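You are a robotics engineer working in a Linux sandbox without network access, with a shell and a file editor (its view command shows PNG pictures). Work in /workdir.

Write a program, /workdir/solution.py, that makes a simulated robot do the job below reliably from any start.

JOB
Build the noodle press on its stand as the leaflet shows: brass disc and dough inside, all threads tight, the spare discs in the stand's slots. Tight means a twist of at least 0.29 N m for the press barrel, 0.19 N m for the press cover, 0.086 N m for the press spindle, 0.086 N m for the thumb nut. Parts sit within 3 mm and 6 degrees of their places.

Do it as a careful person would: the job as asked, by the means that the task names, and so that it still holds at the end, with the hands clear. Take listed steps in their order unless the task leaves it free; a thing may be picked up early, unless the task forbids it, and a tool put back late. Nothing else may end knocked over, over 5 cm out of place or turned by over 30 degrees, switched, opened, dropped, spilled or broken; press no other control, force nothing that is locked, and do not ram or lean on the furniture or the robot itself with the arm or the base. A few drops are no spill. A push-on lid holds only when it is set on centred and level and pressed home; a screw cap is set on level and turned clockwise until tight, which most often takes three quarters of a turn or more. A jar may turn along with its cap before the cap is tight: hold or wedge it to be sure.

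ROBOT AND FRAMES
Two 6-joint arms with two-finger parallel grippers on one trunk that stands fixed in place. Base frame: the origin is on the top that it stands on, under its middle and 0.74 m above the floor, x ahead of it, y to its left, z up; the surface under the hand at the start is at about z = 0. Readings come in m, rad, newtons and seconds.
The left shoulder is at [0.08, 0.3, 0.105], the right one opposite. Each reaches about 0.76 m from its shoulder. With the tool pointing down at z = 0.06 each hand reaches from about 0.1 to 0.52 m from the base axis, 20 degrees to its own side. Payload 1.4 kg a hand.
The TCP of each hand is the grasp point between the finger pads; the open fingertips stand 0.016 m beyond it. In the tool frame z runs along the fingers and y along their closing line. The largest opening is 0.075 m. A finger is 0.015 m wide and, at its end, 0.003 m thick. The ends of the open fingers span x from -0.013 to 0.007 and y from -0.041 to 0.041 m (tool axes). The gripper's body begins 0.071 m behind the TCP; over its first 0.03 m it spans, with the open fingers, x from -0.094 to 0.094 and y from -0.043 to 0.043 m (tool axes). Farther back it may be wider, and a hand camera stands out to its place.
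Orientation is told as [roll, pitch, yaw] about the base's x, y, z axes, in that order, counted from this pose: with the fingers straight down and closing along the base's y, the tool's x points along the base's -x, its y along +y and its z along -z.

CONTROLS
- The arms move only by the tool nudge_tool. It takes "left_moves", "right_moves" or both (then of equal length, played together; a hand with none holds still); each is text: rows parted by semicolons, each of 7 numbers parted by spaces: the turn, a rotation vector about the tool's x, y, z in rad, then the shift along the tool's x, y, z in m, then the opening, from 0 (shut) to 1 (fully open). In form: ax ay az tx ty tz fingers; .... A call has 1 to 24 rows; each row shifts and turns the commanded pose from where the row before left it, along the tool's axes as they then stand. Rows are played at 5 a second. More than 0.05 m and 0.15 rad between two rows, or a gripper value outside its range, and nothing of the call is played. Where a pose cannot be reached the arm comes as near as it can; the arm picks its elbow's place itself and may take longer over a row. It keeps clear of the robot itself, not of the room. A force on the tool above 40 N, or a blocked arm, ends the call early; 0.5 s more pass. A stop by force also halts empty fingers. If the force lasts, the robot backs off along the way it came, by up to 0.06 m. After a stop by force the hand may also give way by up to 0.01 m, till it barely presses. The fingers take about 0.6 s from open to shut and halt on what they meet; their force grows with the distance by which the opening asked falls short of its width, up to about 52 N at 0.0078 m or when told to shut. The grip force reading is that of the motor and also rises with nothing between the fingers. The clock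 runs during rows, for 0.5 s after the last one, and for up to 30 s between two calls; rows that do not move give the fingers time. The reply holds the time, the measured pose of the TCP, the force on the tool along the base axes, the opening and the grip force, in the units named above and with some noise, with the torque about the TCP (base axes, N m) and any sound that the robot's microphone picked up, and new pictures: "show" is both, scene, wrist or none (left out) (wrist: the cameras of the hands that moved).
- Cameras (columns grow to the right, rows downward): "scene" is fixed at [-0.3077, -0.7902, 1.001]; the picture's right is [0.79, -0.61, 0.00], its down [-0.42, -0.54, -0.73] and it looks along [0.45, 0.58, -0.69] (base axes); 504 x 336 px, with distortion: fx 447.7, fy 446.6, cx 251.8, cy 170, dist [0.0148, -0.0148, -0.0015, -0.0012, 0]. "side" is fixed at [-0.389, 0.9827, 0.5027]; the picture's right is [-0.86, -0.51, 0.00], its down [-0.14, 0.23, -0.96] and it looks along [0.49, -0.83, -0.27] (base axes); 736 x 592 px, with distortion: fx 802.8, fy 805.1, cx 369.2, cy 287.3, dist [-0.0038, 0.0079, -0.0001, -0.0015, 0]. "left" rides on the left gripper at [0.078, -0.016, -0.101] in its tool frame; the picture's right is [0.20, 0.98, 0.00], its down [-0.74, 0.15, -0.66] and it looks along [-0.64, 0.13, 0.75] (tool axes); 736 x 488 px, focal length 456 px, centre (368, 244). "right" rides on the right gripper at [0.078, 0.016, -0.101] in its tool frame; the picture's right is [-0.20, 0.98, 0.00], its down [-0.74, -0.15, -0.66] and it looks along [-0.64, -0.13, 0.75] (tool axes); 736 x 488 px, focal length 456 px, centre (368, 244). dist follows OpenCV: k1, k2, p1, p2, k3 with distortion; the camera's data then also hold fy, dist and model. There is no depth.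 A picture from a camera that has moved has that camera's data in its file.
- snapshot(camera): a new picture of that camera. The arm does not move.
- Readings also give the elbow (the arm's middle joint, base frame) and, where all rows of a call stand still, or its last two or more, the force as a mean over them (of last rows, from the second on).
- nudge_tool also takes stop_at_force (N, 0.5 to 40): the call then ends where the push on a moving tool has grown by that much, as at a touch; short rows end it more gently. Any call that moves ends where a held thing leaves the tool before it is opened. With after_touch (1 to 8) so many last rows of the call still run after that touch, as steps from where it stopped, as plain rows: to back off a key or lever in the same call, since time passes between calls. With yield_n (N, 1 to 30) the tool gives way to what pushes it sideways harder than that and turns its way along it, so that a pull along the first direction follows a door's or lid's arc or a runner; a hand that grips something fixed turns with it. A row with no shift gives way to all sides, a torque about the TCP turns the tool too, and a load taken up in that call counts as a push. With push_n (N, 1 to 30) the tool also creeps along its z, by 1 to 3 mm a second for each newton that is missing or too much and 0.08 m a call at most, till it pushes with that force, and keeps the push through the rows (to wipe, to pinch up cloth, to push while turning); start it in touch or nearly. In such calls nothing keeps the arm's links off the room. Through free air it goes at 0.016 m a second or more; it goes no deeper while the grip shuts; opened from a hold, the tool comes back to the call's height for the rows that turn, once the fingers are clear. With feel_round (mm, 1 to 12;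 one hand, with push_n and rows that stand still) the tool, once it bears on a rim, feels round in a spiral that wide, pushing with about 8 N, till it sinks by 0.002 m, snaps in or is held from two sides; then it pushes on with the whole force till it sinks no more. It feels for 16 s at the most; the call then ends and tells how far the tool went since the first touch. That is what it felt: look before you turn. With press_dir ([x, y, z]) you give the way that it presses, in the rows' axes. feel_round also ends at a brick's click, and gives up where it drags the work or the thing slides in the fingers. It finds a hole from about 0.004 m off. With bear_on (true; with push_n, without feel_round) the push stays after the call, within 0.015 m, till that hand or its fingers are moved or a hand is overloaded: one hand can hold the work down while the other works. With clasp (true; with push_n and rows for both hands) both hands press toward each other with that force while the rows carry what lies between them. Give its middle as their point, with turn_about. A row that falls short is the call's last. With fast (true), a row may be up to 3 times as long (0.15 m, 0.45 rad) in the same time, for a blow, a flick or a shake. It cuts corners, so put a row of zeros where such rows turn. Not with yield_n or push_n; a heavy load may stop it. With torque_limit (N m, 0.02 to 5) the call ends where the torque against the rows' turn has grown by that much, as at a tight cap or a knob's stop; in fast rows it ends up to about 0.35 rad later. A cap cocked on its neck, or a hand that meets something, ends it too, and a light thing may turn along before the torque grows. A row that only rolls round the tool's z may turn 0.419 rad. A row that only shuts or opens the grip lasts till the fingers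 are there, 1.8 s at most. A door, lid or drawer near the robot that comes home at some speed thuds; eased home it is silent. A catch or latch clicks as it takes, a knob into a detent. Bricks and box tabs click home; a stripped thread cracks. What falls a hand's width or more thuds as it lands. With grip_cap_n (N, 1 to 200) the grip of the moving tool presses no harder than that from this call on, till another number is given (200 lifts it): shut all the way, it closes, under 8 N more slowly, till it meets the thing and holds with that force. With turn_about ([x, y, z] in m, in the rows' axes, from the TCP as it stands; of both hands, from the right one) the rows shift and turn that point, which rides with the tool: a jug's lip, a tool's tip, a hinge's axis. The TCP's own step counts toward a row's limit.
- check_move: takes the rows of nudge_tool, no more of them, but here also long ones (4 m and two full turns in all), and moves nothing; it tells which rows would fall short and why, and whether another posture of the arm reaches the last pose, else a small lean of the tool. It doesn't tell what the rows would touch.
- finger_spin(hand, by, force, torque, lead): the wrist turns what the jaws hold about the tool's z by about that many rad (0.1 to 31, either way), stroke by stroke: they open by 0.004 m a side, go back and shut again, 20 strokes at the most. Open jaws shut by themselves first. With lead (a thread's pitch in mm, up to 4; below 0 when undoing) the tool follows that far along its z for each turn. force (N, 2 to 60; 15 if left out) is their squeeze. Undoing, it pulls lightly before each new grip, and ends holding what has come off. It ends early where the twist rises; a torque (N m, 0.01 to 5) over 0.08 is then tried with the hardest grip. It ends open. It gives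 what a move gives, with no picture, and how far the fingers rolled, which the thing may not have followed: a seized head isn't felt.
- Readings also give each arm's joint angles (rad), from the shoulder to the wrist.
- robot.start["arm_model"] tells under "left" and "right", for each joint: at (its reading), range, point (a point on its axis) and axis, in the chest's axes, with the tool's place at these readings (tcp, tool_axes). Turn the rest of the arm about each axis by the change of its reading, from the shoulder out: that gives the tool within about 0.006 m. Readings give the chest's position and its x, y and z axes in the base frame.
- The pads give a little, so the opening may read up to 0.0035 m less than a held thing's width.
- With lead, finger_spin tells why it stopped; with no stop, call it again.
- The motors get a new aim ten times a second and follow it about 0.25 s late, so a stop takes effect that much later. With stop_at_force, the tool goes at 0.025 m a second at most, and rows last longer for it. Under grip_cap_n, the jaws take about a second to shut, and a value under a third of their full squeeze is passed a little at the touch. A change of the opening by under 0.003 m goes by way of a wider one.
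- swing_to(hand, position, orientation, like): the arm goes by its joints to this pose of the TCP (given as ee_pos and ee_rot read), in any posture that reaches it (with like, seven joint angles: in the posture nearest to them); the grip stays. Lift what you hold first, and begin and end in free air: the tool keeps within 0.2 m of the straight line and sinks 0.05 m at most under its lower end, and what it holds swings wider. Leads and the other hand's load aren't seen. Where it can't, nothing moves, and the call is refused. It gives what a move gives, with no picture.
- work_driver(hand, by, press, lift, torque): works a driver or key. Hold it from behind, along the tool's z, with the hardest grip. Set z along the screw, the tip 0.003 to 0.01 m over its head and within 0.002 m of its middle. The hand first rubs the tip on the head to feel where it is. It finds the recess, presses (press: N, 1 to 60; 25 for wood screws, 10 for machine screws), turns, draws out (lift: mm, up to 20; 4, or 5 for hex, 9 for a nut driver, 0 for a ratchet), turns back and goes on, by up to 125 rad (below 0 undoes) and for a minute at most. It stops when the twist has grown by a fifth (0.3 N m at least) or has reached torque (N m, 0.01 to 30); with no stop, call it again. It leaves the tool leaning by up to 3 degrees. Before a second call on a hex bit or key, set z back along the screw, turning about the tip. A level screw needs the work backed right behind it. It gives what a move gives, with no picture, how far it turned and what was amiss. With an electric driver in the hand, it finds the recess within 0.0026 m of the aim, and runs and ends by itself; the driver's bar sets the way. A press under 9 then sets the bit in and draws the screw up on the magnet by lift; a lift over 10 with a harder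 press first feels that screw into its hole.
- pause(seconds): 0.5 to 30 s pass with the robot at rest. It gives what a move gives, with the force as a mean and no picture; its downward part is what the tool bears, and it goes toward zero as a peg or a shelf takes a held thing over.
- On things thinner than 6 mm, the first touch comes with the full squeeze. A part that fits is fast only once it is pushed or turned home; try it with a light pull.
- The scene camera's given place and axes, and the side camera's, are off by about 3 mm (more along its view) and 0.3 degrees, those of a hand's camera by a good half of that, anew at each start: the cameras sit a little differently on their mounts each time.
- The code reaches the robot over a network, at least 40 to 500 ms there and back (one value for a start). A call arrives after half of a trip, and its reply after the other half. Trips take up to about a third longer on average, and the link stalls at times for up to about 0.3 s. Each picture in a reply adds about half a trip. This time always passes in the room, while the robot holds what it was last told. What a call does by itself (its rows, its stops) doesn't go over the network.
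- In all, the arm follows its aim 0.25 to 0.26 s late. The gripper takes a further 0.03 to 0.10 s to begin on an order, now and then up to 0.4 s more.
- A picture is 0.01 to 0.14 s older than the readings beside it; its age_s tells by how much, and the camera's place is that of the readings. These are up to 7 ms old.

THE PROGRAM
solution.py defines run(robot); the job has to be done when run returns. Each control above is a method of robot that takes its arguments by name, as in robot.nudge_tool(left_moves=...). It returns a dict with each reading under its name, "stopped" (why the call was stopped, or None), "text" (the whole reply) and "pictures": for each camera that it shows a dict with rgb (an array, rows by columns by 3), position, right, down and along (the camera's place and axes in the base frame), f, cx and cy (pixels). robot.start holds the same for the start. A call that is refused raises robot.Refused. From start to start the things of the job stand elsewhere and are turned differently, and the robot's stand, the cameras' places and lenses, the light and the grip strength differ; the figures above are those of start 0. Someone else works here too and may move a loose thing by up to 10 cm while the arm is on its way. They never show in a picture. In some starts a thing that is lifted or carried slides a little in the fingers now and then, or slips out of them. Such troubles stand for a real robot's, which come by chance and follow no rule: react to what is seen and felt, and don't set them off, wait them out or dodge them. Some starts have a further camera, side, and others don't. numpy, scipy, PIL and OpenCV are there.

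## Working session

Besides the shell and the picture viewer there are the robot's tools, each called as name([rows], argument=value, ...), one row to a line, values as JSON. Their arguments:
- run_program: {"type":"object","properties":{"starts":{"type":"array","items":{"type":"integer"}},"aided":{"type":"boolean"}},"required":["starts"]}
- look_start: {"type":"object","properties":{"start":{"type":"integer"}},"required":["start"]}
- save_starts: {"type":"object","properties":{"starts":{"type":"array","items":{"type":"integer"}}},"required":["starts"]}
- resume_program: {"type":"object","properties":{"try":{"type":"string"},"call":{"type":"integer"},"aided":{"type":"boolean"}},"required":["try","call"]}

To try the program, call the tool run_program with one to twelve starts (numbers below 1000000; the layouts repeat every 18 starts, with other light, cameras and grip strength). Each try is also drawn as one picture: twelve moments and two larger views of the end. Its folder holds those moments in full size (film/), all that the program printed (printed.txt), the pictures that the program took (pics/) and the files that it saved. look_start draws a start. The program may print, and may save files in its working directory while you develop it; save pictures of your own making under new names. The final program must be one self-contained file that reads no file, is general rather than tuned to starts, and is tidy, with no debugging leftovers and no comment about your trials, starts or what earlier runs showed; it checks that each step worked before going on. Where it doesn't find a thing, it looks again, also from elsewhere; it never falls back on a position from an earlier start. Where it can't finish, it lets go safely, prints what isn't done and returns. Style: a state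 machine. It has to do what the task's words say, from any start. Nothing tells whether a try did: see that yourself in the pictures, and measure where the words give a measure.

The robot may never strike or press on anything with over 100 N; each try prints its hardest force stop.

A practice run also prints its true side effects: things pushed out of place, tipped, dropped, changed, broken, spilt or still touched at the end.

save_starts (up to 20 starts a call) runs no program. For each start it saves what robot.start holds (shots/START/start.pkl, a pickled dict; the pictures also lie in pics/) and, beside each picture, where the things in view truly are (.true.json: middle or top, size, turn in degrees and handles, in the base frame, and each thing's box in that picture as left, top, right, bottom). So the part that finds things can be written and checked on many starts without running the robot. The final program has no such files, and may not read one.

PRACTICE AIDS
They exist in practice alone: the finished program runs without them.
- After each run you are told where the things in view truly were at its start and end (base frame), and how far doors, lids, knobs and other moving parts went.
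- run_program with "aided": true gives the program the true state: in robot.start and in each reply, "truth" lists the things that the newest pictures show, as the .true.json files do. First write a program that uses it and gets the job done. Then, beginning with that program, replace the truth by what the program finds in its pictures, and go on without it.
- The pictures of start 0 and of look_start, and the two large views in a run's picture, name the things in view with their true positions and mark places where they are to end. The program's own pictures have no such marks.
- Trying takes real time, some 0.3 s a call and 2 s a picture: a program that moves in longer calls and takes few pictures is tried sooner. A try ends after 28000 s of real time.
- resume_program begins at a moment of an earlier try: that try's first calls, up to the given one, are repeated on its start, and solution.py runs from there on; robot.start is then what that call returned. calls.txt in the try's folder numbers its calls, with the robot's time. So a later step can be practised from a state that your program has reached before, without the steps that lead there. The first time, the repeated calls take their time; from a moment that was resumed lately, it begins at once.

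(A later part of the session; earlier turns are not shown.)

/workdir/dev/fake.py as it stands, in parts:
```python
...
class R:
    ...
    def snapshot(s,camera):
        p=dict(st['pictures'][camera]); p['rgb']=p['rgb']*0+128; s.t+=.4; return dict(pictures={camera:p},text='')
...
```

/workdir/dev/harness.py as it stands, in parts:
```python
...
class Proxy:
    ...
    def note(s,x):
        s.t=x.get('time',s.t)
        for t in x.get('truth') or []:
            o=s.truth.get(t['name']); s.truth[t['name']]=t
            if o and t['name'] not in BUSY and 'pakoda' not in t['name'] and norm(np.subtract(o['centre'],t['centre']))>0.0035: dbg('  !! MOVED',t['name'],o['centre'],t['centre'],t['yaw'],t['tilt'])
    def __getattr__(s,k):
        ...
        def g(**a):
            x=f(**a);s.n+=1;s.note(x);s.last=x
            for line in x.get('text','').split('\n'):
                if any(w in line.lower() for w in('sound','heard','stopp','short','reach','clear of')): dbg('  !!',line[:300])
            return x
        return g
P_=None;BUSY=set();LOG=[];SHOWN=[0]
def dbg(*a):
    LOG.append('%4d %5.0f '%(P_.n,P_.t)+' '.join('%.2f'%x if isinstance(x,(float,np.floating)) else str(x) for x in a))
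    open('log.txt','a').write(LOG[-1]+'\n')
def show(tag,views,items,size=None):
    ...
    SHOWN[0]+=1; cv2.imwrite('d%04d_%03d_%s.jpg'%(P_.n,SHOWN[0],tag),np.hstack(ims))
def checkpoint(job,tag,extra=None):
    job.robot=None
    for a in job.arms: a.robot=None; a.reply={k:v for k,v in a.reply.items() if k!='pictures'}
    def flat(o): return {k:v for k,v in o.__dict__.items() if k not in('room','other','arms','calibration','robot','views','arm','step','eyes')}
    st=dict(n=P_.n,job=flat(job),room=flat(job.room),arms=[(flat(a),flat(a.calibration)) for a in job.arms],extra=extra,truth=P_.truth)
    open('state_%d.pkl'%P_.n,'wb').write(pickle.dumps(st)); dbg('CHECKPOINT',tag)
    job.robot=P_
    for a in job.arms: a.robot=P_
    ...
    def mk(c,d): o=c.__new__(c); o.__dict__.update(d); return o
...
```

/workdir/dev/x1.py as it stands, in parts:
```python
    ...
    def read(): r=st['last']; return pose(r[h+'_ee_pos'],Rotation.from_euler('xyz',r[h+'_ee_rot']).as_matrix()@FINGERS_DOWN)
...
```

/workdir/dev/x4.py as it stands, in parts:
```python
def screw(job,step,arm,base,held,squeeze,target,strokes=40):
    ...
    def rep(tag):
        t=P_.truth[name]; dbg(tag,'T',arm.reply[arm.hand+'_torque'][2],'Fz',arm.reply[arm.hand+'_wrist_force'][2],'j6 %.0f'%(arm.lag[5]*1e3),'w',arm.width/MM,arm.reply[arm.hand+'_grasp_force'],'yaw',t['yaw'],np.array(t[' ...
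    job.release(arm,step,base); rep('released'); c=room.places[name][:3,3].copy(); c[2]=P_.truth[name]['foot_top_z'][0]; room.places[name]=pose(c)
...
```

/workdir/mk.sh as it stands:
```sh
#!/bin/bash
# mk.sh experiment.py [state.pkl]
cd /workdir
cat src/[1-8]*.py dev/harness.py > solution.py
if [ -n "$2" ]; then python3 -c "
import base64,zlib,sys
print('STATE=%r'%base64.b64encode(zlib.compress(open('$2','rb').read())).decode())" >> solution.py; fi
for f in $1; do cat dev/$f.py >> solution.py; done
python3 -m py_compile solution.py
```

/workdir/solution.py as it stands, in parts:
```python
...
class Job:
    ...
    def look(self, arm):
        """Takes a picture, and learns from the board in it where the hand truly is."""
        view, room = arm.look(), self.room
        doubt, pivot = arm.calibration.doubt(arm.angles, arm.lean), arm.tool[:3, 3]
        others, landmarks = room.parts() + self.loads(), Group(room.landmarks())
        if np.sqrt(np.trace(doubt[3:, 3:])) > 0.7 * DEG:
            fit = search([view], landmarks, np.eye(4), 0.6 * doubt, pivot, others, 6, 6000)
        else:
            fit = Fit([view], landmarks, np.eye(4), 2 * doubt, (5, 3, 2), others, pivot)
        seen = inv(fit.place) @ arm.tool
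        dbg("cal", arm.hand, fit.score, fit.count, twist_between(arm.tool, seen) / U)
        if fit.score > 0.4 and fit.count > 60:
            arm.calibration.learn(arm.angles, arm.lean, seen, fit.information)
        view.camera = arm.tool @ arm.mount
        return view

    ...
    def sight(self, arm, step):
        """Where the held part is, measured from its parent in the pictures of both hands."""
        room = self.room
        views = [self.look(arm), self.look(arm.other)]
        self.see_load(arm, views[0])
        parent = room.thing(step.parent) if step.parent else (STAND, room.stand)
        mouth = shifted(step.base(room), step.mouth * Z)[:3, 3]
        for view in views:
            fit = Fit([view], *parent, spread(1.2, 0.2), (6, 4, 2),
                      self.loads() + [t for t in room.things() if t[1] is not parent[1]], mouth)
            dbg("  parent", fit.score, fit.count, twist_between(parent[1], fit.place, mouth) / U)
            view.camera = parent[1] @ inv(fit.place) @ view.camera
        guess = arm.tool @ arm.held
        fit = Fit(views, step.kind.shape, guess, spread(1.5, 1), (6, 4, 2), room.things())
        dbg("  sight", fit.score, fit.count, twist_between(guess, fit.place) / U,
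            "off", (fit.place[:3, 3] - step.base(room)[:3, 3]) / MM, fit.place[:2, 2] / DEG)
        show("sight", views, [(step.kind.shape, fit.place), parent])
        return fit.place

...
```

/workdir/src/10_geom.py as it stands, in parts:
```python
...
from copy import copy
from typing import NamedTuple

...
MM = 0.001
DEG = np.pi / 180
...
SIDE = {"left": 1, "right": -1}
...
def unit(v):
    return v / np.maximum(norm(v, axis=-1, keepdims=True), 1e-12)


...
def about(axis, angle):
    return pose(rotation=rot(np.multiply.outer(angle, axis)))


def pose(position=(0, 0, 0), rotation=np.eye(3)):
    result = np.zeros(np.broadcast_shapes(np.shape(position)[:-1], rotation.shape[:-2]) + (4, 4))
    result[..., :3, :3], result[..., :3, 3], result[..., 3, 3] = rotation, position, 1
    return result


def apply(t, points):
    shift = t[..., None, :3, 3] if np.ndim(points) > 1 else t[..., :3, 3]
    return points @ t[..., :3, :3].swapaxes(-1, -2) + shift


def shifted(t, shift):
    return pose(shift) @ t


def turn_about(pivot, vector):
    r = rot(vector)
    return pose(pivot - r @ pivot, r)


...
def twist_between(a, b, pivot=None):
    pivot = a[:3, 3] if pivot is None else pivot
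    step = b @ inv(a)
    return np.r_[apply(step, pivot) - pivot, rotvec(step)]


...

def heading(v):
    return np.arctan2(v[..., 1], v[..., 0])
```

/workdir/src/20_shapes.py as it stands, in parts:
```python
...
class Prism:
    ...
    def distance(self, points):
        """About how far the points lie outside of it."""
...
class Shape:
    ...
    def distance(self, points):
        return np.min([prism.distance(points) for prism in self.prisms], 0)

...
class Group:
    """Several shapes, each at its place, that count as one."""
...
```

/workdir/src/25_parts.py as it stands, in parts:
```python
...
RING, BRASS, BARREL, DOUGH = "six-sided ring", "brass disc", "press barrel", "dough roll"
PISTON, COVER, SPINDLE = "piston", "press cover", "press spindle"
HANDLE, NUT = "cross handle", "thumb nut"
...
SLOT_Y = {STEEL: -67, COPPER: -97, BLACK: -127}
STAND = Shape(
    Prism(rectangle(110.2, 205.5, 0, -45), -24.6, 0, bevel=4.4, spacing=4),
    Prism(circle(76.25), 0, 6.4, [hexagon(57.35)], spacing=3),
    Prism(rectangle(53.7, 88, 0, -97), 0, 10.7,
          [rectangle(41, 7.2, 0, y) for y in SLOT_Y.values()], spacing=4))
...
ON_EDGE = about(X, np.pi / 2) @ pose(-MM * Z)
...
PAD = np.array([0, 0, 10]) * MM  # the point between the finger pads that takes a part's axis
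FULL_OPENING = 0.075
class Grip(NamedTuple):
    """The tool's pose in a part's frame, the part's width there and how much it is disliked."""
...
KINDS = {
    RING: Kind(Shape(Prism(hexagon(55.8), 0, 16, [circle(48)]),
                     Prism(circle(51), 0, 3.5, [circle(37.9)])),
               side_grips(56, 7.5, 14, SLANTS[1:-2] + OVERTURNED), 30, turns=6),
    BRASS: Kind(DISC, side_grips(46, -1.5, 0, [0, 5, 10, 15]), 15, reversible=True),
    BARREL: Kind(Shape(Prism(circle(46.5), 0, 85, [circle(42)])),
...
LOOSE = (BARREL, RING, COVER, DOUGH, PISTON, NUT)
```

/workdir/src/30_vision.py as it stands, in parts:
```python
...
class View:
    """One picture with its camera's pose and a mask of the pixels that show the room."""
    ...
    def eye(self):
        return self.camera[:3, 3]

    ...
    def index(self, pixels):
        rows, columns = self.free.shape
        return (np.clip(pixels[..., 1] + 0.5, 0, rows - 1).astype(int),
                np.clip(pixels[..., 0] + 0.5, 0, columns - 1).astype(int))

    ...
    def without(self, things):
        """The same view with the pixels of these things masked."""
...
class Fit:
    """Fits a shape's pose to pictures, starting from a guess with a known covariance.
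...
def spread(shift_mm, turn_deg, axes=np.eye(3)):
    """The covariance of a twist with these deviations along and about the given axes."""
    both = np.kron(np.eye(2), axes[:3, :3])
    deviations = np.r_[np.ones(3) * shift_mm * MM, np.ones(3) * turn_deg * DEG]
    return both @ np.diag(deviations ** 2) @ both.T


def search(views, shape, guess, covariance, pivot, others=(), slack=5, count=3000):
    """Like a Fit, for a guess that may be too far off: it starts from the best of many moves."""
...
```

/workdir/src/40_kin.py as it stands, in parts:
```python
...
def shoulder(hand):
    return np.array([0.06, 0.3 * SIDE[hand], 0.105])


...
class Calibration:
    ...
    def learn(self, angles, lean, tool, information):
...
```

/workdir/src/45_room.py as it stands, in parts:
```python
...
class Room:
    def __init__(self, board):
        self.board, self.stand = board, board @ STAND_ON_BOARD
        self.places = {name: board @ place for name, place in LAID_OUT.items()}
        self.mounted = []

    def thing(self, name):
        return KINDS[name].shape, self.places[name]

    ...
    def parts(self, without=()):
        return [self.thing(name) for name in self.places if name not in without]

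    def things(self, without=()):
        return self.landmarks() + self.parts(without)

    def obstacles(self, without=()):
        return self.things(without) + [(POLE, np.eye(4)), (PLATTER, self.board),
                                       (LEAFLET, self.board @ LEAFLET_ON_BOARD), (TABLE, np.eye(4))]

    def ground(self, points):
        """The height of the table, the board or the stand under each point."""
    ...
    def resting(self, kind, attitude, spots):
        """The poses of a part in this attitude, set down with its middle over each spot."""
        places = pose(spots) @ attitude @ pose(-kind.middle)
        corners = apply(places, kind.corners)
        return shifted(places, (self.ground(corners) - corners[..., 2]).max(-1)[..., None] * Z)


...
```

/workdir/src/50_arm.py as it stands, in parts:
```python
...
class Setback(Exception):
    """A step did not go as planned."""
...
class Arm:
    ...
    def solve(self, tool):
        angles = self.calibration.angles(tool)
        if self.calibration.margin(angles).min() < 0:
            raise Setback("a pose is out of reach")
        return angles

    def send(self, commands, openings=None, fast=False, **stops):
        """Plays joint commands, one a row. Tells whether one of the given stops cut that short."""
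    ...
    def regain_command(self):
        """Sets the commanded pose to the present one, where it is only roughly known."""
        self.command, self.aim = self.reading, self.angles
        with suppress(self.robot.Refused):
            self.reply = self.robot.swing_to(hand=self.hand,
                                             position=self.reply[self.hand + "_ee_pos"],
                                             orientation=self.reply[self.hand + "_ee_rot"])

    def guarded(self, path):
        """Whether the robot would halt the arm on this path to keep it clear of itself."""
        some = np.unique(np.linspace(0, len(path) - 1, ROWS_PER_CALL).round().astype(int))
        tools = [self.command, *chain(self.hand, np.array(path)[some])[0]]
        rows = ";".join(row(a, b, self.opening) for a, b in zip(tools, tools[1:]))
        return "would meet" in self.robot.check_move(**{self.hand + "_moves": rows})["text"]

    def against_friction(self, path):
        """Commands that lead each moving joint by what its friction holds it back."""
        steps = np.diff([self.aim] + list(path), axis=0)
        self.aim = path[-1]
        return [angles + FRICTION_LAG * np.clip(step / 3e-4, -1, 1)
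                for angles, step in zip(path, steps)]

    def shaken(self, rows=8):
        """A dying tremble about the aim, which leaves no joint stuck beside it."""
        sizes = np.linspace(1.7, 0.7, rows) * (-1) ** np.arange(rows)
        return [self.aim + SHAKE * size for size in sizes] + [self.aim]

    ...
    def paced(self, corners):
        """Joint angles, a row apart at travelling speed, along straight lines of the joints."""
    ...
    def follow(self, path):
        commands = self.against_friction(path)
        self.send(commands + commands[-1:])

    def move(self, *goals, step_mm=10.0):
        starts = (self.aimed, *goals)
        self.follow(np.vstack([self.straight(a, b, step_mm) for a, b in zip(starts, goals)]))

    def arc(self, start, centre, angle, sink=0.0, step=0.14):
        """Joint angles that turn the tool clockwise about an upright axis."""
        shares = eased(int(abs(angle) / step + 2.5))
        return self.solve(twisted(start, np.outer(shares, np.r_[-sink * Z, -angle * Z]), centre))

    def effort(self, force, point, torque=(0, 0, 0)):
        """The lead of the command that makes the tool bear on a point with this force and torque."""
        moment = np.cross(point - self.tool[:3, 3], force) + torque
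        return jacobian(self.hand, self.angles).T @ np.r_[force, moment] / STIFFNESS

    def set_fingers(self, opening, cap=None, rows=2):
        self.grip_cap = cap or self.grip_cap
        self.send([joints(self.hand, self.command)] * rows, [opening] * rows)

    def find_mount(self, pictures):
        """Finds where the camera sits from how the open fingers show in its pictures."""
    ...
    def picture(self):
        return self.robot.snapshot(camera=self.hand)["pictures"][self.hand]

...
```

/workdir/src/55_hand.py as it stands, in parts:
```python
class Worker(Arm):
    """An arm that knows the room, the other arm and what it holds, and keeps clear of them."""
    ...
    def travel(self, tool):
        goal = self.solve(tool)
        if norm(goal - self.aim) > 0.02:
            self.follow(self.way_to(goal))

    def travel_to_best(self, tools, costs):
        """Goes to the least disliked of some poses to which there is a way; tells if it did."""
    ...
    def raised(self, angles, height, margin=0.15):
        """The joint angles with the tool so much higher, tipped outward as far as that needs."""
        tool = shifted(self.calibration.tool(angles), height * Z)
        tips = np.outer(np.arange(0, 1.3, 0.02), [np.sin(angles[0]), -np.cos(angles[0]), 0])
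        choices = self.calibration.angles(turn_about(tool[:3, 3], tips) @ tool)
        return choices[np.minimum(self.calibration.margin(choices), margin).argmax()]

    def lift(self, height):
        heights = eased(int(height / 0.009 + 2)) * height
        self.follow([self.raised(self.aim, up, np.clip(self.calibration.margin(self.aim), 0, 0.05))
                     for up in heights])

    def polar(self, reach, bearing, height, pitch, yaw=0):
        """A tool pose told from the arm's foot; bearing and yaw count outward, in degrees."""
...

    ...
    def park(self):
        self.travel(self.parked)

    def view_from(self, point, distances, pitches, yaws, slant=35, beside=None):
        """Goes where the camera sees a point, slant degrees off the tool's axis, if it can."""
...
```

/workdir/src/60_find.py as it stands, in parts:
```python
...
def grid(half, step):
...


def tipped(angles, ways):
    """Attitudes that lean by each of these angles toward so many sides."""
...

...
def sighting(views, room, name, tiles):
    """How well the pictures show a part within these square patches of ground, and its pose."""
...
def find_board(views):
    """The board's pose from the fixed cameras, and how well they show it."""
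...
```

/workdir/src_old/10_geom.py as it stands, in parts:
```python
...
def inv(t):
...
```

```bash
cd /workdir && cat > src/65_eyes.py <<'EOF'
# Reach, bearing, height, pitch and yaw of the poses from which each hand sees all of its side.
SURVEY = [(0.22, -35, 0.165, 0, 0), (0.2, -60, 0.165, 0, 0), (0.33, -45, 0.17, 25, 0),
          (0.33, -65, 0.15, 5, 60), (0.36, -70, 0.16, 10, 0), (0.22, -30, 0.165, 0, -50),
          (0.16, -15, 0.16, 0, 0), (0.22, 20, 0.165, 0, -50), (0.22, 45, 0.165, 0, -100),
          (0.35, -10, 0.17, 15, -60), (0.3, 0, 0.155, 0, 0), (0.22, -5, 0.165, 0, 50)]
GROUND = [tile for tile in grid(0.56, TILE) + [0.04, 0.04, 0]
          if tile[0] > 0.1 and abs(tile[1]) < 0.55
          and min(norm((tile - shoulder(hand))[:2]) for hand in SIDE) < 0.53]
SURELY, LIKELY = 0.38, 0.27  # how well the pictures have to show a part that is sought


class Eyes:
    """What both hands' cameras tell about the room, the hands themselves and their loads."""

    def __init__(self, room, arms):
        self.room, self.arms = room, arms

    def loads(self):
        return [(KINDS[arm.load].pinched, arm.tool @ arm.held) for arm in self.arms if arm.load]

    def look(self, arm):
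        """Takes a picture, and learns from the board in it where the hand truly is."""
        view, room = arm.look(), self.room
        doubt, pivot = arm.calibration.doubt(arm.angles, arm.lean), arm.tool[:3, 3]
        others, landmarks = room.parts() + self.loads(), Group(room.landmarks())
        if np.sqrt(np.trace(doubt[3:, 3:])) > 0.7 * DEG:
            fit = search([view], landmarks, np.eye(4), 0.6 * doubt, pivot, others, 6, 6000)
        else:
            fit = Fit([view], landmarks, np.eye(4), 2 * doubt, (5, 3, 2), others, pivot)
        dbg("cal", arm.hand, fit.score, fit.count, twist_between(arm.tool, inv(fit.place) @ arm.tool) / U)
        if fit.score > 0.4 and fit.count > 60:
            arm.calibration.learn(arm.angles, arm.lean, inv(fit.place) @ arm.tool, fit.information)
        view.camera = arm.tool @ arm.mount
        return view

    def survey(self):
        """Pictures of all the ground in reach."""
        views = []
        for arm in self.arms:
            arm.other.park()
            arm.opening, taken = 0, []
            for where in SURVEY:
                if arm.travel_to_best([arm.polar(*where)], [0]):
                    taken.append((self.look(arm), arm.angles, arm.lean))
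            for view, angles, lean in taken:
                view.camera = arm.calibration.tool(angles, lean) @ arm.mount
                views.append(view)
        return views

    def look_around(self, spot):
        """Pictures of the ground round a spot, from three sides."""
        arm = min(self.arms, key=lambda arm: norm(spot - shoulder(arm.hand)))
        arm.other.park()
        arm.opening = 0
        return [self.look(arm) for yaws in ((-80, -60, -40), (-15, 0, 15), (40, 60, 80))
                if arm.view_from(spot, (0.27, 0.3, 0.33), (-8, 0, 8, 16, 25), yaws, slant=27)]

    def find(self, name, views, near=None):
        """Seeks a part in these pictures. Tells how well they show it, and its pose."""
        tiles = [tile for tile in GROUND if near is None or norm((tile - near)[:2]) < 0.16]
        known = [(FIXTURES, self.room.board)] + self.room.things([name])[1:]
        rate, place = sighting([view.without(known) for view in views], self.room, name, tiles)
        dbg("find", name, rate, place is not None and (apply(place, KINDS[name].middle) / MM, tilt(place) / DEG))
        return rate, place

    def seek(self, name, views):
        """Finds a part in pictures of all the ground, with a closer look if they leave a doubt."""
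        rate, place = self.find(name, views)
        if place is not None and rate < SURELY:
            rate, place = self.find(name, self.look_around(place[:3, 3]) + views)
        if rate > LIKELY:
            self.room.put(name, place)

    def seek_lost(self):
        """Looks for each lost part where it last was, and then everywhere."""
        for name, spot in list(self.room.lost.items()):
            if spot is not None:
                rate, place = self.find(name, self.look_around(spot), spot)
                if rate > SURELY:
                    self.room.put(name, place)
        views = self.survey() if self.room.lost else []
        for name in list(self.room.lost):
            self.seek(name, views)

    def refit(self, name, view, shift_mm, turn_deg):
        """Measures a part anew from near by; it counts as lost if it isn't there."""
        room, place, middle = self.room, self.room.places[name], self.room.middle(name)
        fit = search([view], KINDS[name].shape, place, spread(shift_mm, turn_deg), middle,
                     room.things([name]))
        dbg("refit", name, fit.score, fit.count, twist_between(place, fit.place, middle) / U)
        show("refit", [view], [(KINDS[name].shape, fit.place)])
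        if fit.count > 30 and fit.score < 0.3:
            room.lose(name, middle)
            raise Setback("the %s isn't where it was" % name)
        room.put(name, fit.place)

    def see_load(self, arm, view):
        """Measures how a part sits between the fingers, and tells how well it shows."""
        guess = arm.tool @ arm.held
        slide = spread(np.array([1.5, 1, 1.5]), np.array([1, 2.5, 1]), arm.tool)
        fit = search([view], KINDS[arm.load].pinched, guess, slide, apply(arm.tool, PAD),
                     self.room.things())
        dbg("in hand", fit.score, fit.count, twist_between(arm.held, inv(arm.tool) @ fit.place, PAD) / U, "width", arm.width / MM)
        show("held", [view], [(KINDS[arm.load].pinched, fit.place)])
        arm.held = inv(arm.tool) @ fit.place
        return fit.score

    def sight(self, arm, step):
        """Where the held part is, measured from its parent in the pictures of both hands."""
        room, views = self.room, [self.look(arm), self.look(arm.other)]
        self.see_load(arm, views[0])
        shape, place = room.thing(step.parent) if step.parent else (STAND, room.stand)
        others = self.loads() + [thing for thing in room.things() if thing[1] is not place]
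        mouth = step.base(room)[:3, 3] + step.mouth * Z
        for view in views:
            fit = Fit([view], shape, place, spread(1.2, 0.2), (6, 4, 2), others, mouth)
            dbg("  parent", fit.score, fit.count, twist_between(place, fit.place, mouth) / U)
            view.camera = place @ inv(fit.place) @ view.camera
        fit = Fit(views, step.kind.pinched, arm.tool @ arm.held, spread(1.5, 1.5), (8, 5, 3, 2),
                  room.things(), apply(arm.tool, PAD))
        dbg("  sight", fit.score, fit.count, twist_between(arm.tool @ arm.held, fit.place) / U, "off", (fit.place[:3, 3] - step.base(room)[:3, 3]) / MM, fit.place[:2, 2] / DEG)
        show("sight", views, [(step.kind.pinched, fit.place), (shape, place)])
        return fit.place

    def locate(self, step, views, guesses):
        """Where a part sits on the press, from the best of some guesses."""
        fits = [Fit(views, step.kind.shape, guess, spread(1.5, 1.5), (6, 4, 2),
                    self.room.things([step.name]), apply(guess, step.kind.middle))
                for guess in guesses]
        fit = max(fits, key=lambda fit: (fit.score - 0.2) * fit.count)
        dbg("locate", step.name, fit.score, fit.count, (fit.place - step.base(self.room))[:3, 3] / MM, fit.place[:2, 2] / DEG, "yaw", heading(fit.place[:3, 0]) / DEG, np.array([f.score for f in fits]))
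        show("locate", views, [(step.kind.shape, fit.place)] + self.room.things([step.name])[-1:])
        return fit


EOF
cat > src/68_plan.py <<'EOF'
# ---------------------------------------------------------------------------------------------
# The leaflet's steps, and the choice of grips for them
# ---------------------------------------------------------------------------------------------

class Thread(NamedTuple):
    """A thread's lead, the squeeze in N that runs it in and the twist in N m that it is given."""
    lead: float
    squeeze: float
    torque: float


class Step:
    """A part goes onto its parent, or onto the stand.

    Heights in mm over the parent's foot: where the part ends, where it starts to go in, and where
    the fingers let it go.
    """

    def __init__(self, name, parent, seat, mouth, let_go=None, thread=None):
        self.name, self.parent, self.thread, self.kind = name, parent, thread, KINDS[name]
        self.seat, self.mouth = seat * MM, mouth * MM
        self.let_go = self.seat if let_go is None else let_go * MM

    def base(self, room):
        """The part's pose at height zero."""
        if self.name in SPARES:
            return room.stand @ pose(SLOT_Y[self.name] * MM * Y) @ ON_EDGE
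        return room.places[self.parent] if self.parent else room.stand

    def targets(self, room, height):
        base = shifted(self.base(room), height * Z)
        return base @ about(Z, np.array([0, np.pi / 2] if self.name == HANDLE else [0]))


STEPS = [
    Step(RING, None, 0, 6.4),
    Step(BRASS, RING, 3.5, 17.5, let_go=19.5),
    Step(BARREL, RING, 5.3, 16, let_go=10.3, thread=Thread(2 * MM, 14, 0.5)),
    Step(DOUGH, BARREL, 0, 85, let_go=52),
    Step(PISTON, BARREL, 56, 85, let_go=66),
    Step(COVER, BARREL, 73, 85, let_go=79, thread=Thread(2 * MM, 12, 0.4)),
    Step(SPINDLE, COVER, 7, 25.7, let_go=20, thread=Thread(3 * MM, 18, 0.18)),
    Step(HANDLE, SPINDLE, 83, 103),
    Step(NUT, SPINDLE, 93, 103, let_go=98, thread=Thread(1 * MM, 18, 0.18)),
    *[Step(name, None, 23, 34) for name in SPARES]]

RELAY_COST = 2.5  # what it is worth to save setting a part down and taking it anew


def stand_off(tools):
    return shifted(tools @ pose(-0.035 * Z), 0.015 * Z)


class Planner:
    """Finds the cheapest way to bring a step's part to its place: by one grip or, with the part
    set down in between, by several. Costs are arrays by arm, grip and the part's symmetry."""

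    def __init__(self, room, arms, step):
        self.room, self.arms, self.step, self.kind = room, arms, step, step.kind
        self.grip_costs = np.array([grip.cost for grip in self.kind.grips])
        self.onward = self.table(self.giving).min(-1)
        self.relays, self.relay_costs = [], []

    def table(self, cost):
        return np.array([[cost(arm, tools, grip)
                          for tools, grip in zip(self.kind.tools, self.kind.grips)]
                         for arm in self.arms])

    def dislike(self, arm, tools, opening):
        return arm.dislike(tools, opening, [self.step.name], [arm.other.solve(arm.other.parked)])

    def giving(self, arm, tools, grip):
        step, opening = self.step, grip.width + 6 * MM
        low, high = (self.dislike(arm, step.targets(self.room, height)[:, None] @ tools, opening)
                     for height in (step.let_go + 2 * MM, step.mouth + 0.02))
        return (low + 0.5 * high).reshape(-1)

    def taking(self, place, arm, tools, grip):
        return (self.dislike(arm, place @ tools, grip.opening)
                + 0.5 * self.dislike(arm, stand_off(place @ tools), grip.opening))

    def free_spots(self, count):
        """Clear and level places to set a part down, in easy reach and spread out."""
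        spots = np.array([tile + shift for tile in GROUND for shift in grid(0.02, 0.04)])
        heights = self.room.ground(spots[:, None] + grid(0.045, 0.045))
        spots = spots + heights[:, 4:5] * Z
        clearance = np.min([shape.distance(apply(inv(place), spots + 0.045 * Z))
                            for shape, place in self.room.obstacles([self.step.name])[1:-1]
                            + [(FIXTURES, self.room.board)]], 0)
        reach = np.min([norm((spots - shoulder(hand))[:, :2], axis=1) for hand in SIDE], 0)
        worth = (np.minimum(clearance, 0.09) - 0.5 * np.abs(reach - 0.28) - 10 * np.ptp(heights, 1)
                 - np.maximum(np.abs(spots[:, 1]) - 0.35, 0))
        chosen = []
        for _ in range(count):
            chosen.append(spots[worth.argmax()] * [1, 1, 0])
            worth -= np.maximum(0.12 - norm((spots - chosen[-1])[:, :2], axis=1), 0)
        return np.array(chosen)

    def plan_relays(self, overturned):
        if self.relays:
            return
        attitudes = tipped([0], 1) + (tipped([90], 8) if overturned else [])
        if len(self.kind.symmetries) < 24:
            attitudes += list(about(Z, np.array([20, 40, 90, 135]) * DEG))
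        self.relays = [place for attitude in attitudes
                       for place in self.room.resting(self.kind, attitude, self.free_spots(4))]
        taking = np.array([self.table(partial(self.taking, place)).min(-1) for place in self.relays])
        for _ in range(2):
            self.relay_costs = RELAY_COST + (taking + self.grip_costs + self.onward).min((1, 2))
            self.onward = np.minimum(self.onward, (taking + self.relay_costs[:, None, None]).min(0))

    def overturned(self, place):
        return (place @ self.kind.symmetries)[:, 2, 2].max() < -0.3

    def grasp(self):
        """The arm, the grip and the tool's pose in the part's frame to take the part with."""
        place = self.room.places[self.step.name]
        taking = self.table(partial(self.taking, place)) + self.grip_costs[:, None]
        for _ in range(40):
            direct = (taking + self.onward[..., None]).min()
            if not direct < taking.min() + self.onward.min() + RELAY_COST:
                self.plan_relays(self.overturned(place))
            total = taking + self.onward[..., None]
            if total.min() == np.inf:
                break
            best = np.unravel_index(total.argmin(), total.shape)
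            arm, grip, tool = self.arms[best[0]], self.kind.grips[best[1]], self.kind.tools[best[1:]]
            inward = shifted(place @ tool, 6 * MM * unit((shoulder(arm.hand) - place[:3, 3]) * [1, 1, 0]))
            corners = arm.calibration.angles(np.array([stand_off(inward), inward]))
            dbg("grasp", arm.hand, "grip", best[1], "pitch", tilt(place @ tool @ about(X, np.pi)) / DEG, "total", total.min(), "take", taking[best], "min", taking.min(), self.onward.min(), "relays", len(self.relays))
            arm.other.park()
            if not arm.guarded(arm.paced([arm.aim, arm.solve(arm.parked), *corners])):
                return arm, grip, tool
            taking[best] = np.inf
        raise Setback("no hand can take the %s" % self.step.name)

    def delivery(self, arm, grip):
        """Where the held part is to go: its pose at height zero of its place, or else at a relay."""
        tools = self.kind.symmetries @ inv(arm.held)
        bases = (self.step.targets(self.room, 0)[:, None] @ self.kind.symmetries).reshape(-1, 4, 4)
        costs = self.giving(arm, tools, grip)
        if not costs.min() < self.onward.min() + RELAY_COST:
            self.plan_relays(self.overturned(arm.tool @ arm.held))
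        relayed = np.array([self.taking(place, arm, tools, grip) + cost
                            for place, cost in zip(self.relays, self.relay_costs)])
        dbg("delivery", costs.min(), "relayed", relayed.min(initial=np.inf))
        if relayed.min(initial=np.inf) < costs.min():
            relay, turn = np.unravel_index(relayed.argmin(), relayed.shape)
            return None, self.relays[relay] @ self.kind.symmetries[turn]
        if costs.min() == np.inf:
            raise Setback("no place to bring the %s to" % self.step.name)
        if self.step.thread:
            turned = [self.giving(arm, about(Z, -angle * DEG) @ tools, grip) for angle in (30, 60, 90)]
            costs = costs + np.minimum(turned, 4).sum(0)
        return bases[costs.argmin()], None

    def stroke(self):
        """The arm, the tool's pose in the part's frame and the angle of a stroke that turns it."""
        place, choices = pose(self.room.places[self.step.name][:3, 3]), []
        for arm in self.arms:
            for grip in self.kind.grips:
                tools = about(Z, np.arange(0, -360, -10) * DEG) @ grip.tool
                worst = costs = np.maximum(*(
                    self.dislike(arm, shifted(place, up * Z) @ tools, grip.opening - 4 * MM)
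                    for up in (-5 * MM, 10 * MM)))
                for tens in range(1, 17):
                    worst = np.maximum(worst, np.roll(costs, -tens))
                    choices.append((grip.cost + worst.min() + 20 / tens, arm, tools[worst.argmin()],
                                    tens * 10 * DEG))
        cost, *choice = min(choices, key=lambda choice: choice[0])
        dbg("stroke", cost, choice[0].hand, "pitch", np.arccos(-choice[1][2, 2]) / DEG, choice[2] / DEG)
        if cost == np.inf:
            raise Setback("no hand can turn the %s" % self.step.name)
        return choice


EOF
cat > src/70_job.py <<'EOF'
# ---------------------------------------------------------------------------------------------
# The state machine. Each state is a method that returns the next one.
# ---------------------------------------------------------------------------------------------

TRIES_PER_STEP = 6


class Job:
    def __init__(self, robot):
        self.robot = robot
        self.arms = [Worker(robot, hand) for hand in SIDE]
        self.arms[0].other, self.arms[1].other = self.arms[::-1]
        self.room = self.eyes = self.step = self.planner = None
        self.arm = self.grip = self.target = self.steered = self.stroke = None
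        self.setbacks = self.picks = 0

    def run(self, state):
        while state:
            mark(self, state)
            try:
                state = state()
            except (Setback, self.robot.Refused) as setback:
                print("Setback in %s: %s" % (state.__name__, setback))
                dbg("SETBACK", setback)
                self.setbacks += 1
                state = self.recover if self.setbacks < TRIES_PER_STEP else self.finish

    def wake(self):
        """Raises the hands, and finds their cameras' mounts and the board."""
        start = self.robot.start["pictures"]
        for arm in self.arms:
            arm.opening = FULL_OPENING
            arm.lift(0.015)
            arm.move(arm.polar(0.25, 15 * self.setbacks, 0.2, 25), step_mm=20)
            arm.regain_command()
            arm.find_mount([start[arm.hand], arm.picture()])
        fixed = [name for name in start if name not in SIDE]
        board, rate = find_board([View(self.robot.snapshot(camera=name)["pictures"][name])
                                  for name in fixed])
        dbg("board", board[:2, 3], rate)
        if rate < 0.1:
            raise Setback("the board isn't in sight")
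        self.room = self.arms[0].room = self.arms[1].room = Room(board)
        self.eyes = Eyes(self.room, self.arms)
        return self.choose_step

    def choose_step(self):
        self.step = next((step for step in STEPS if step.name not in self.room.mounted), None)
        self.setbacks = self.picks = 0
        return self.find if self.step else self.finish

    def find(self):
        if self.step.name in self.room.lost:
            self.eyes.seek_lost()
        if self.step.name in self.room.lost:
            raise Setback("the %s isn't in sight" % self.step.name)
        return self.pick

    def pick(self):
        room, name, kind = self.room, self.step.name, self.step.kind
        self.picks += 1
        if self.picks > 2 * TRIES_PER_STEP:
            return self.finish
        self.planner = Planner(room, self.arms, self.step)
        self.arm, self.grip, tool = self.planner.grasp()
        arm = self.arm
        arm.opening, arm.grip_cap = self.grip.opening, kind.squeeze
        arm.travel(stand_off(room.places[name] @ tool))
        self.eyes.refit(name, self.eyes.look(arm), 2.5, 1.5)
        goal = room.places[name] @ tool
        arm.move(shifted(goal, 12 * MM * Z), goal)
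        self.eyes.refit(name, self.eyes.look(arm), 1.5, 1)
        goal = room.places[name] @ tool
        dbg("at grip", twist_between(goal, arm.tool) / U)
        if norm((goal - arm.tool)[:3, 3]) > 1.5 * MM:
            goal = shifted(goal, 0.7 * (arm.aimed - arm.tool)[:3, 3])
            arm.move(shifted(goal, 8 * MM * Z), goal, step_mm=5)
            dbg("at grip", twist_between(room.places[name] @ tool, arm.tool) / U)
        arm.set_fingers(kind.pinch, rows=4)
        dbg("width", arm.width / MM, arm.reply[arm.hand + "_grasp_force"])
        if abs(arm.width - (kind.pinch or self.grip.width)) > 4.5 * MM:
            room.lose(name, room.middle(name))
            raise Setback("the fingers missed the %s" % name)
        helds = inv(arm.tool) @ room.places.pop(name) @ kind.symmetries
        arm.load, arm.held = name, helds[np.trace(helds @ self.grip.tool, 0, 1, 2).argmax()]
        arm.lift(0.045 if name == SPINDLE else 0.03)
        if self.eyes.see_load(arm, self.eyes.look(arm)) < 0.25 and name in SPARES:
            self.let_go(arm)
            raise Setback("the %s isn't between the fingers" % name)
        return self.carry

    def carry(self):
        self.target, relay = self.planner.delivery(self.arm, self.grip)
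        if relay is None:
            self.arm.travel(shifted(self.target, (self.step.mouth + 0.02) * Z) @ inv(self.arm.held))
            return self.aim
        self.target = relay
        self.arm.travel(stand_off(relay @ inv(self.arm.held)))
        return self.set_down

    def set_down(self):
        """Puts the part on the ground, to be taken anew."""
        arm = self.arm
        self.eyes.see_load(arm, self.eyes.look(arm))
        goal = self.target @ inv(arm.held)
        arm.move(shifted(goal, 12 * MM * Z))
        arm.move(shifted(goal, -2 * MM * Z), step_mm=3)
        arm.move(arm.tool)
        self.let_go(arm, self.target, self.grip.opening)
        arm.move(shifted(goal, 12 * MM * Z), stand_off(goal))
        self.eyes.refit(self.step.name, self.eyes.look(arm), 2.5, 2)
        return self.pick

    def aim(self):
        """Brings the part to just over its place, as seen from both hands."""
        arm, step = self.arm, self.step
        wanted = shifted(self.target, (step.mouth + 4 * MM) * Z)
        deepest = shifted(self.target, step.let_go * Z) @ inv(arm.held)
        self.watch(arm, [deepest, *turn_about(wanted[:3, 3], np.outer([-0.8, -1.6], Z)) @ deepest]
                   if step.thread else [deepest])
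        self.eyes.see_load(arm, self.eyes.look(arm))
        self.steered = inv(arm.aimed) @ arm.tool @ arm.held
        for _ in range(4):
            goal = wanted @ inv(self.steered)
            arm.move(shifted(goal, 10 * MM * Z), goal, step_mm=4)
            seen = self.eyes.sight(arm, step)
            self.steered = inv(arm.aimed) @ seen
            if norm((seen - wanted)[:2, 3]) < 0.8 * MM:
                break
        return self.insert

    def insert(self):
        arm, step = self.arm, self.step

        def lower(height, shift=0):
            arm.move(shifted(self.target, height * Z + shift) @ inv(self.steered), step_mm=2.5)
            if step.let_go < step.mouth:
                arm.send(arm.shaken())
            dbg("lowered", height / MM, (arm.tool @ arm.held - self.target)[:3, 3] / MM, "lag", arm.lag * 1e3)
            tell(step.name)
            return (arm.tool @ arm.held - self.target)[2, 3]

        first = max(step.let_go - 3 * MM, step.mouth - 9 * MM)
        lower(first)
        if first > step.let_go - 2 * MM:
            lower(step.let_go - 3 * MM)
        if step.thread:
            return self.start_thread
        arm.move(arm.tool)
        self.let_go(arm, shifted(self.target, step.seat * Z))
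        arm.lift(0.035)
        return self.check

    def start_thread(self):
        """Gives the part its first turn before the fingers let it go."""
        arm, step, centre = self.arm, self.step, self.target[:3, 3]
        turns = np.arange(1, 10) * 10 * DEG
        clear = arm.dislike(turn_about(centre, np.outer(-turns, Z)) @ arm.tool) < 6
        angle = 10 * DEG * np.cumprod(clear).sum()
        arm.send(arm.against_friction(arm.arc(arm.aimed, centre, angle)), torque_limit=0.2)
        dbg("first turn", angle / DEG, (arm.tool @ arm.held - self.target)[:3, 3] / MM, arm.torque)
        arm.move(arm.tool)
        self.let_go(arm, shifted(step.base(self.room), step.let_go * Z))
        arm.lift(0.035)
        tell(step.name)
        return self.screw

    def gauge(self, views):
        """Measures how high a threaded part stands on its parent."""
        step, base = self.step, self.step.base(self.room)
        height = (self.room.places[step.name] - base)[2, 3]
        fit = self.eyes.locate(step, views, shifted(base, np.outer(height + np.array([0, -3, 3]) * MM, Z)))
        height = (fit.place - base)[2, 3]
        self.room.put(step.name, shifted(base, height * Z))
        return height

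    def screw(self):
        """Runs the thread in, stroke by stroke, until it resists."""
        step, room = self.step, self.room
        self.gauge([self.eyes.look(arm) for arm in self.arms])
        self.stroke = arm, tool, angle = self.planner.stroke()
        if arm is not self.arm:
            self.arm.park()
        self.arm, opening = arm, self.grip.opening - 4 * MM
        centre = room.places[step.name][:3, 3].copy()
        arm.opening, arm.grip_cap = opening, step.thread.squeeze
        arm.travel(arm.calibration.tool(arm.raised(arm.solve(pose(centre) @ tool), 0.035, 0.05)))
        self.watch(arm, turn_about(centre, np.outer(np.linspace(0, -angle, 6), Z)) @ pose(centre) @ tool)
        arm.move(pose(centre) @ tool)
        for count in range(60):
            arm.set_fingers(0, rows=1)
            snug = arm.send(arm.against_friction(arm.arc(pose(centre) @ tool, centre, angle, 1.5 * MM)),
                            torque_limit=min(0.1, step.thread.torque / 3))
            turned = -twist_between(pose(centre) @ tool, arm.aimed)[5]
            dbg("stroke", count, snug, turned / DEG, "T", arm.torque, "w", arm.width / MM)
            tell(step.name, "press stand")
            centre[2] -= step.thread.lead * turned / (2 * np.pi)
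            room.put(step.name, pose(centre, room.places[step.name][:3, :3]))
            arm.set_fingers(opening, rows=1)
            back = arm.arc(turn_about(centre, -turned * Z) @ pose(centre) @ tool, centre, -turned, step=0.28)
            arm.send(arm.against_friction(back), fast=True)
            if snug or count % 3 == 2:
                self.gauge([self.eyes.look(arm), self.eyes.look(arm.other)])
                centre = room.places[step.name][:3, 3].copy()
                arm.move(pose(centre) @ tool)
            if snug:
                return self.tighten
        raise Setback("the %s doesn't come to its seat" % step.name)

    def tighten(self):
        """Twists the part by small steps with a firm grip, bearing down to hold the stand."""
        arm, step = self.arm, self.step
        centre, opening = self.room.places[step.name][:3, 3], arm.opening
        arm.follow(arm.arc(arm.aimed, centre, 0.35 * self.stroke[2]))
        friction, start = arm.torque, arm.aimed
        dbg("friction", friction)
        arm.set_fingers(0, cap=45, rows=1)
        for degrees in range(2, 41, 2):
            arm.aim = arm.solve(turn_about(centre, -degrees * DEG * Z) @ start)
            arm.send([arm.aim + arm.effort(-16 * step.thread.torque * Z, centre)])
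            dbg("twist", degrees, arm.torque, arm.reply[arm.hand + "_wrist_force"])
            tell(step.name, "press stand")
            if arm.torque - max(friction, 0) > step.thread.torque:
                break
        tight = arm.torque - max(friction, 0) > 0.75 * step.thread.torque
        arm.move(arm.tool)
        arm.set_fingers(opening, rows=1)
        arm.lift(0.035)
        return self.check if tight else self.screw

    def check(self):
        """Looks whether the part sits in its place."""
        room, step, arm = self.room, self.step, self.arm
        base = self.target if step.name == HANDLE else step.base(room)
        if step.name in (DOUGH, PISTON):
            arm.view_from(base[:3, 3] + step.mouth * Z, (0.16, 0.18, 0.2), (10, 15, 20, 25, 30),
                          (-20, 0, 20), slant=24)
        guesses = shifted(base, np.outer(np.linspace(step.seat, max(step.mouth, step.let_go), 5), Z))
        if step.name == SPINDLE:
            guesses = room.places[SPINDLE] @ about(Z, np.arange(0, 90, 10) * DEG)
        fit = self.eyes.locate(step, [self.eyes.look(arm), self.eyes.look(arm.other)], guesses)
        tell(step.name, "press stand")
        if step.name == SPINDLE:
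            room.put(SPINDLE, pose(base[:3, 3] + (fit.place - base)[2, 3] * Z) @ about(Z, heading(fit.place[:3, 0])))
        else:
            room.put(step.name, shifted(base, step.seat * Z))
        room.mounted.append(step.name)
        return self.choose_step

    def recover(self):
        """Gets the hands clear after a setback and takes up the step again."""
        if not self.room:
            return self.wake
        for arm in self.arms:
            if arm.load and arm.width < (self.step.kind.pinch or self.grip.width) - 5 * MM:
                self.let_go(arm)
            if not arm.load and arm.opening < arm.width - MM:
                arm.set_fingers(min(arm.width + 12 * MM, FULL_OPENING))
            if arm is self.arm:
                arm.lift(0.04)
        if self.arm and self.arm.load:
            return self.carry
        return self.find

    def finish(self):
        done = self.room.mounted if self.room else []
        for arm in self.arms:
            with suppress(Setback, self.robot.Refused):
                arm.park()
        missing = [step.name for step in STEPS if step.name not in done]
        print("Not done: " + ", ".join(missing) if missing else "The press is built.")

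    def watch(self, arm, tools):
        """Has the other hand look at the step's place, clear of this arm at these poses."""
        arm.other.opening = FULL_OPENING
        point = self.step.base(self.room)[:3, 3] + (self.step.mouth + 0.01) * Z
        postures = [arm.aim, *arm.calibration.angles(np.array(tools))]
        if not arm.other.view_from(point, (0.25, 0.28, 0.32, 0.37), (15, 25, 35, 45),
                                   (-30, -15, 0, 15, 30), beside=postures):
            arm.other.park()

    def let_go(self, arm, place=None, opening=None):
        """Opens the fingers. The part is then at this place, or else has to be sought."""
        name, arm.load = arm.load, None
        if place is None:
            self.room.lose(name, arm.tool[:3, 3] * [1, 1, 0])
        else:
            self.room.put(name, place)
        arm.set_fingers(opening or min(arm.width + 10 * MM, FULL_OPENING), rows=3)


EOF
cat > src/90_run.py <<'EOF'
def run(robot):
    job = Job(robot)
    job.run(job.wake)
EOF
python3 - <<'EOF'
def sub(path,a,b):
    s=open(path).read(); assert a in s,(path,a); open(path,'w').write(s.replace(a,b))
sub('/workdir/src/10_geom.py','from typing','from functools import partial\nfrom typing')
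sub('/workdir/src/10_geom.py','def heading','''def tilt(place):
    return np.arccos(np.clip(place[2, 2], -1, 1))


def heading''')
sub('/workdir/src/45_room.py','''        self.mounted = []
''','''        self.lost = dict.fromkeys(LOOSE)  # where each part that has to be sought was last
        self.mounted = []

    def put(self, name, place):
        self.places[name] = place
        self.lost.pop(name, None)

    def lose(self, name, spot):
        self.places.pop(name, None)
        self.lost[name] = spot
''')
s=open('/workdir/dev/harness.py').read()
s=s[:s.index('def checkpoint')].replace("P_=None;","P_=None;JOB=[None];").replace("t['name'] not in BUSY","not (JOB[0] and JOB[0].step and JOB[0].step.name==t['name'] and STATE_[0]!='pick')").replace("                if any(w in line","                if k!='check_move' and any(w in line").replace("s.n+=1;s.note(x)","s.n+=1;s.note(x)")+'''STATE_=['']
import io
CLS={c.__name__:c for c in(Job,Worker,Room,Eyes,Planner,Calibration)}
def flatten(o,seen):
    if o is P_: return ('@',)
    if isinstance(o,Step): return ('@step',o.name)
    if isinstance(o,Kind): return ('@kind',[k for k in KINDS if KINDS[k] is o][0])
    if isinstance(o,Grip): return ('@grip',tuple(o))
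    if type(o).__name__ in CLS:
        if id(o) not in seen: seen[id(o)]=None; seen[id(o)]=(type(o).__name__,{k:flatten(v,seen) for k,v in o.__dict__.items()})
        return ('@obj',id(o))
    if isinstance(o,dict): return {k:flatten(v,seen) for k,v in o.items() if k!='pictures'}
    if isinstance(o,(list,tuple)): return [flatten(v,seen) for v in o]
    return o
def inflate(seen,root):
    objs={i:CLS[c].__new__(CLS[c]) for i,(c,d) in seen.items()}
    def f(o):
        if isinstance(o,tuple): return P_ if o[0]=='@' else [s for s in STEPS if s.name==o[1]][0] if o[0]=='@step' else KINDS[o[1]] if o[0]=='@kind' else Grip(*o[1]) if o[0]=='@grip' else objs[o[1]]
        if isinstance(o,dict): return {k:f(v) for k,v in o.items()}
        return [f(v) for v in o] if isinstance(o,list) else o
    for i,(c,d) in seen.items(): objs[i].__dict__.update(DEFAULTS.get(c,{})); objs[i].__dict__.update(f(d))
    return objs[root]
DEFAULTS={}
HOOKS=[]
def mark(job,state):
    JOB[0]=job; STATE_[0]=state.__name__; seen={}; flatten(job,seen)
    dbg('==',state.__name__,job.step and job.step.name,'real %.0f'%(time.time()-T0))
    if state.__name__ not in('find','wake'): open('state_%d.pkl'%P_.n,'wb').write(zlib.compress(pickle.dumps((P_.n,seen,id(job),state.__name__,P_.truth))))
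    for h in HOOKS: h(job,state)
def restore(blob):
    n,seen,root,name,truth=pickle.loads(zlib.decompress(blob))
    if P_: P_.n=n; P_.truth={**truth,**P_.truth}
    job=inflate(seen,root); return job,getattr(job,name)
def tell(*names):
    o=[]
    for n in names:
        t=P_.truth.get(n)
        if t: o+=[n[-7:],(np.array(t['centre'][:2]+t['foot_top_z'])*1e3).round().astype(int),'yaw %d tilt %d'%(t['yaw'],t['tilt'])]
    if o: dbg('  TRUTH',*o)
T0=time.time()
def run(robot):
    global P_
    P_=Proxy(robot)
    try:
        if 'STATE' in globals(): job,state=restore(base64.b64decode(STATE))
        else: job=Job(P_); state=job.wake
        job.run(state)
    except Exception: dbg(traceback.format_exc()); print(LOG[-1][-200:])
    dbg('real',time.time()-T0,'cpu',time.process_time())
'''
open('/workdir/dev/harness.py','w').write(s)
sub('/workdir/mk.sh',"zlib.compress(open('$2','rb').read())","open('$2','rb').read()")
EOF
cd /workdir && cat > dev/y1.py <<'EOF'
def lost_hook(job,state):
    if state.__name__=='choose_step' and job.step and job.step.name not in SPARES and job.step.name in P_.truth:
        if norm(np.array(P_.truth[job.step.name]['centre'][:2])-job.room.stand[:2,3])>0.03: raise RuntimeError('LOST')
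HOOKS.append(lost_hook)
EOF
./mk.sh y1; grep -n "check_move" -m3 runs/019_start0/calls.txt
```

```text
1:1 0.1 s check_move
2:2 0.2 s check_move
3:3 0.3 s check_move
```

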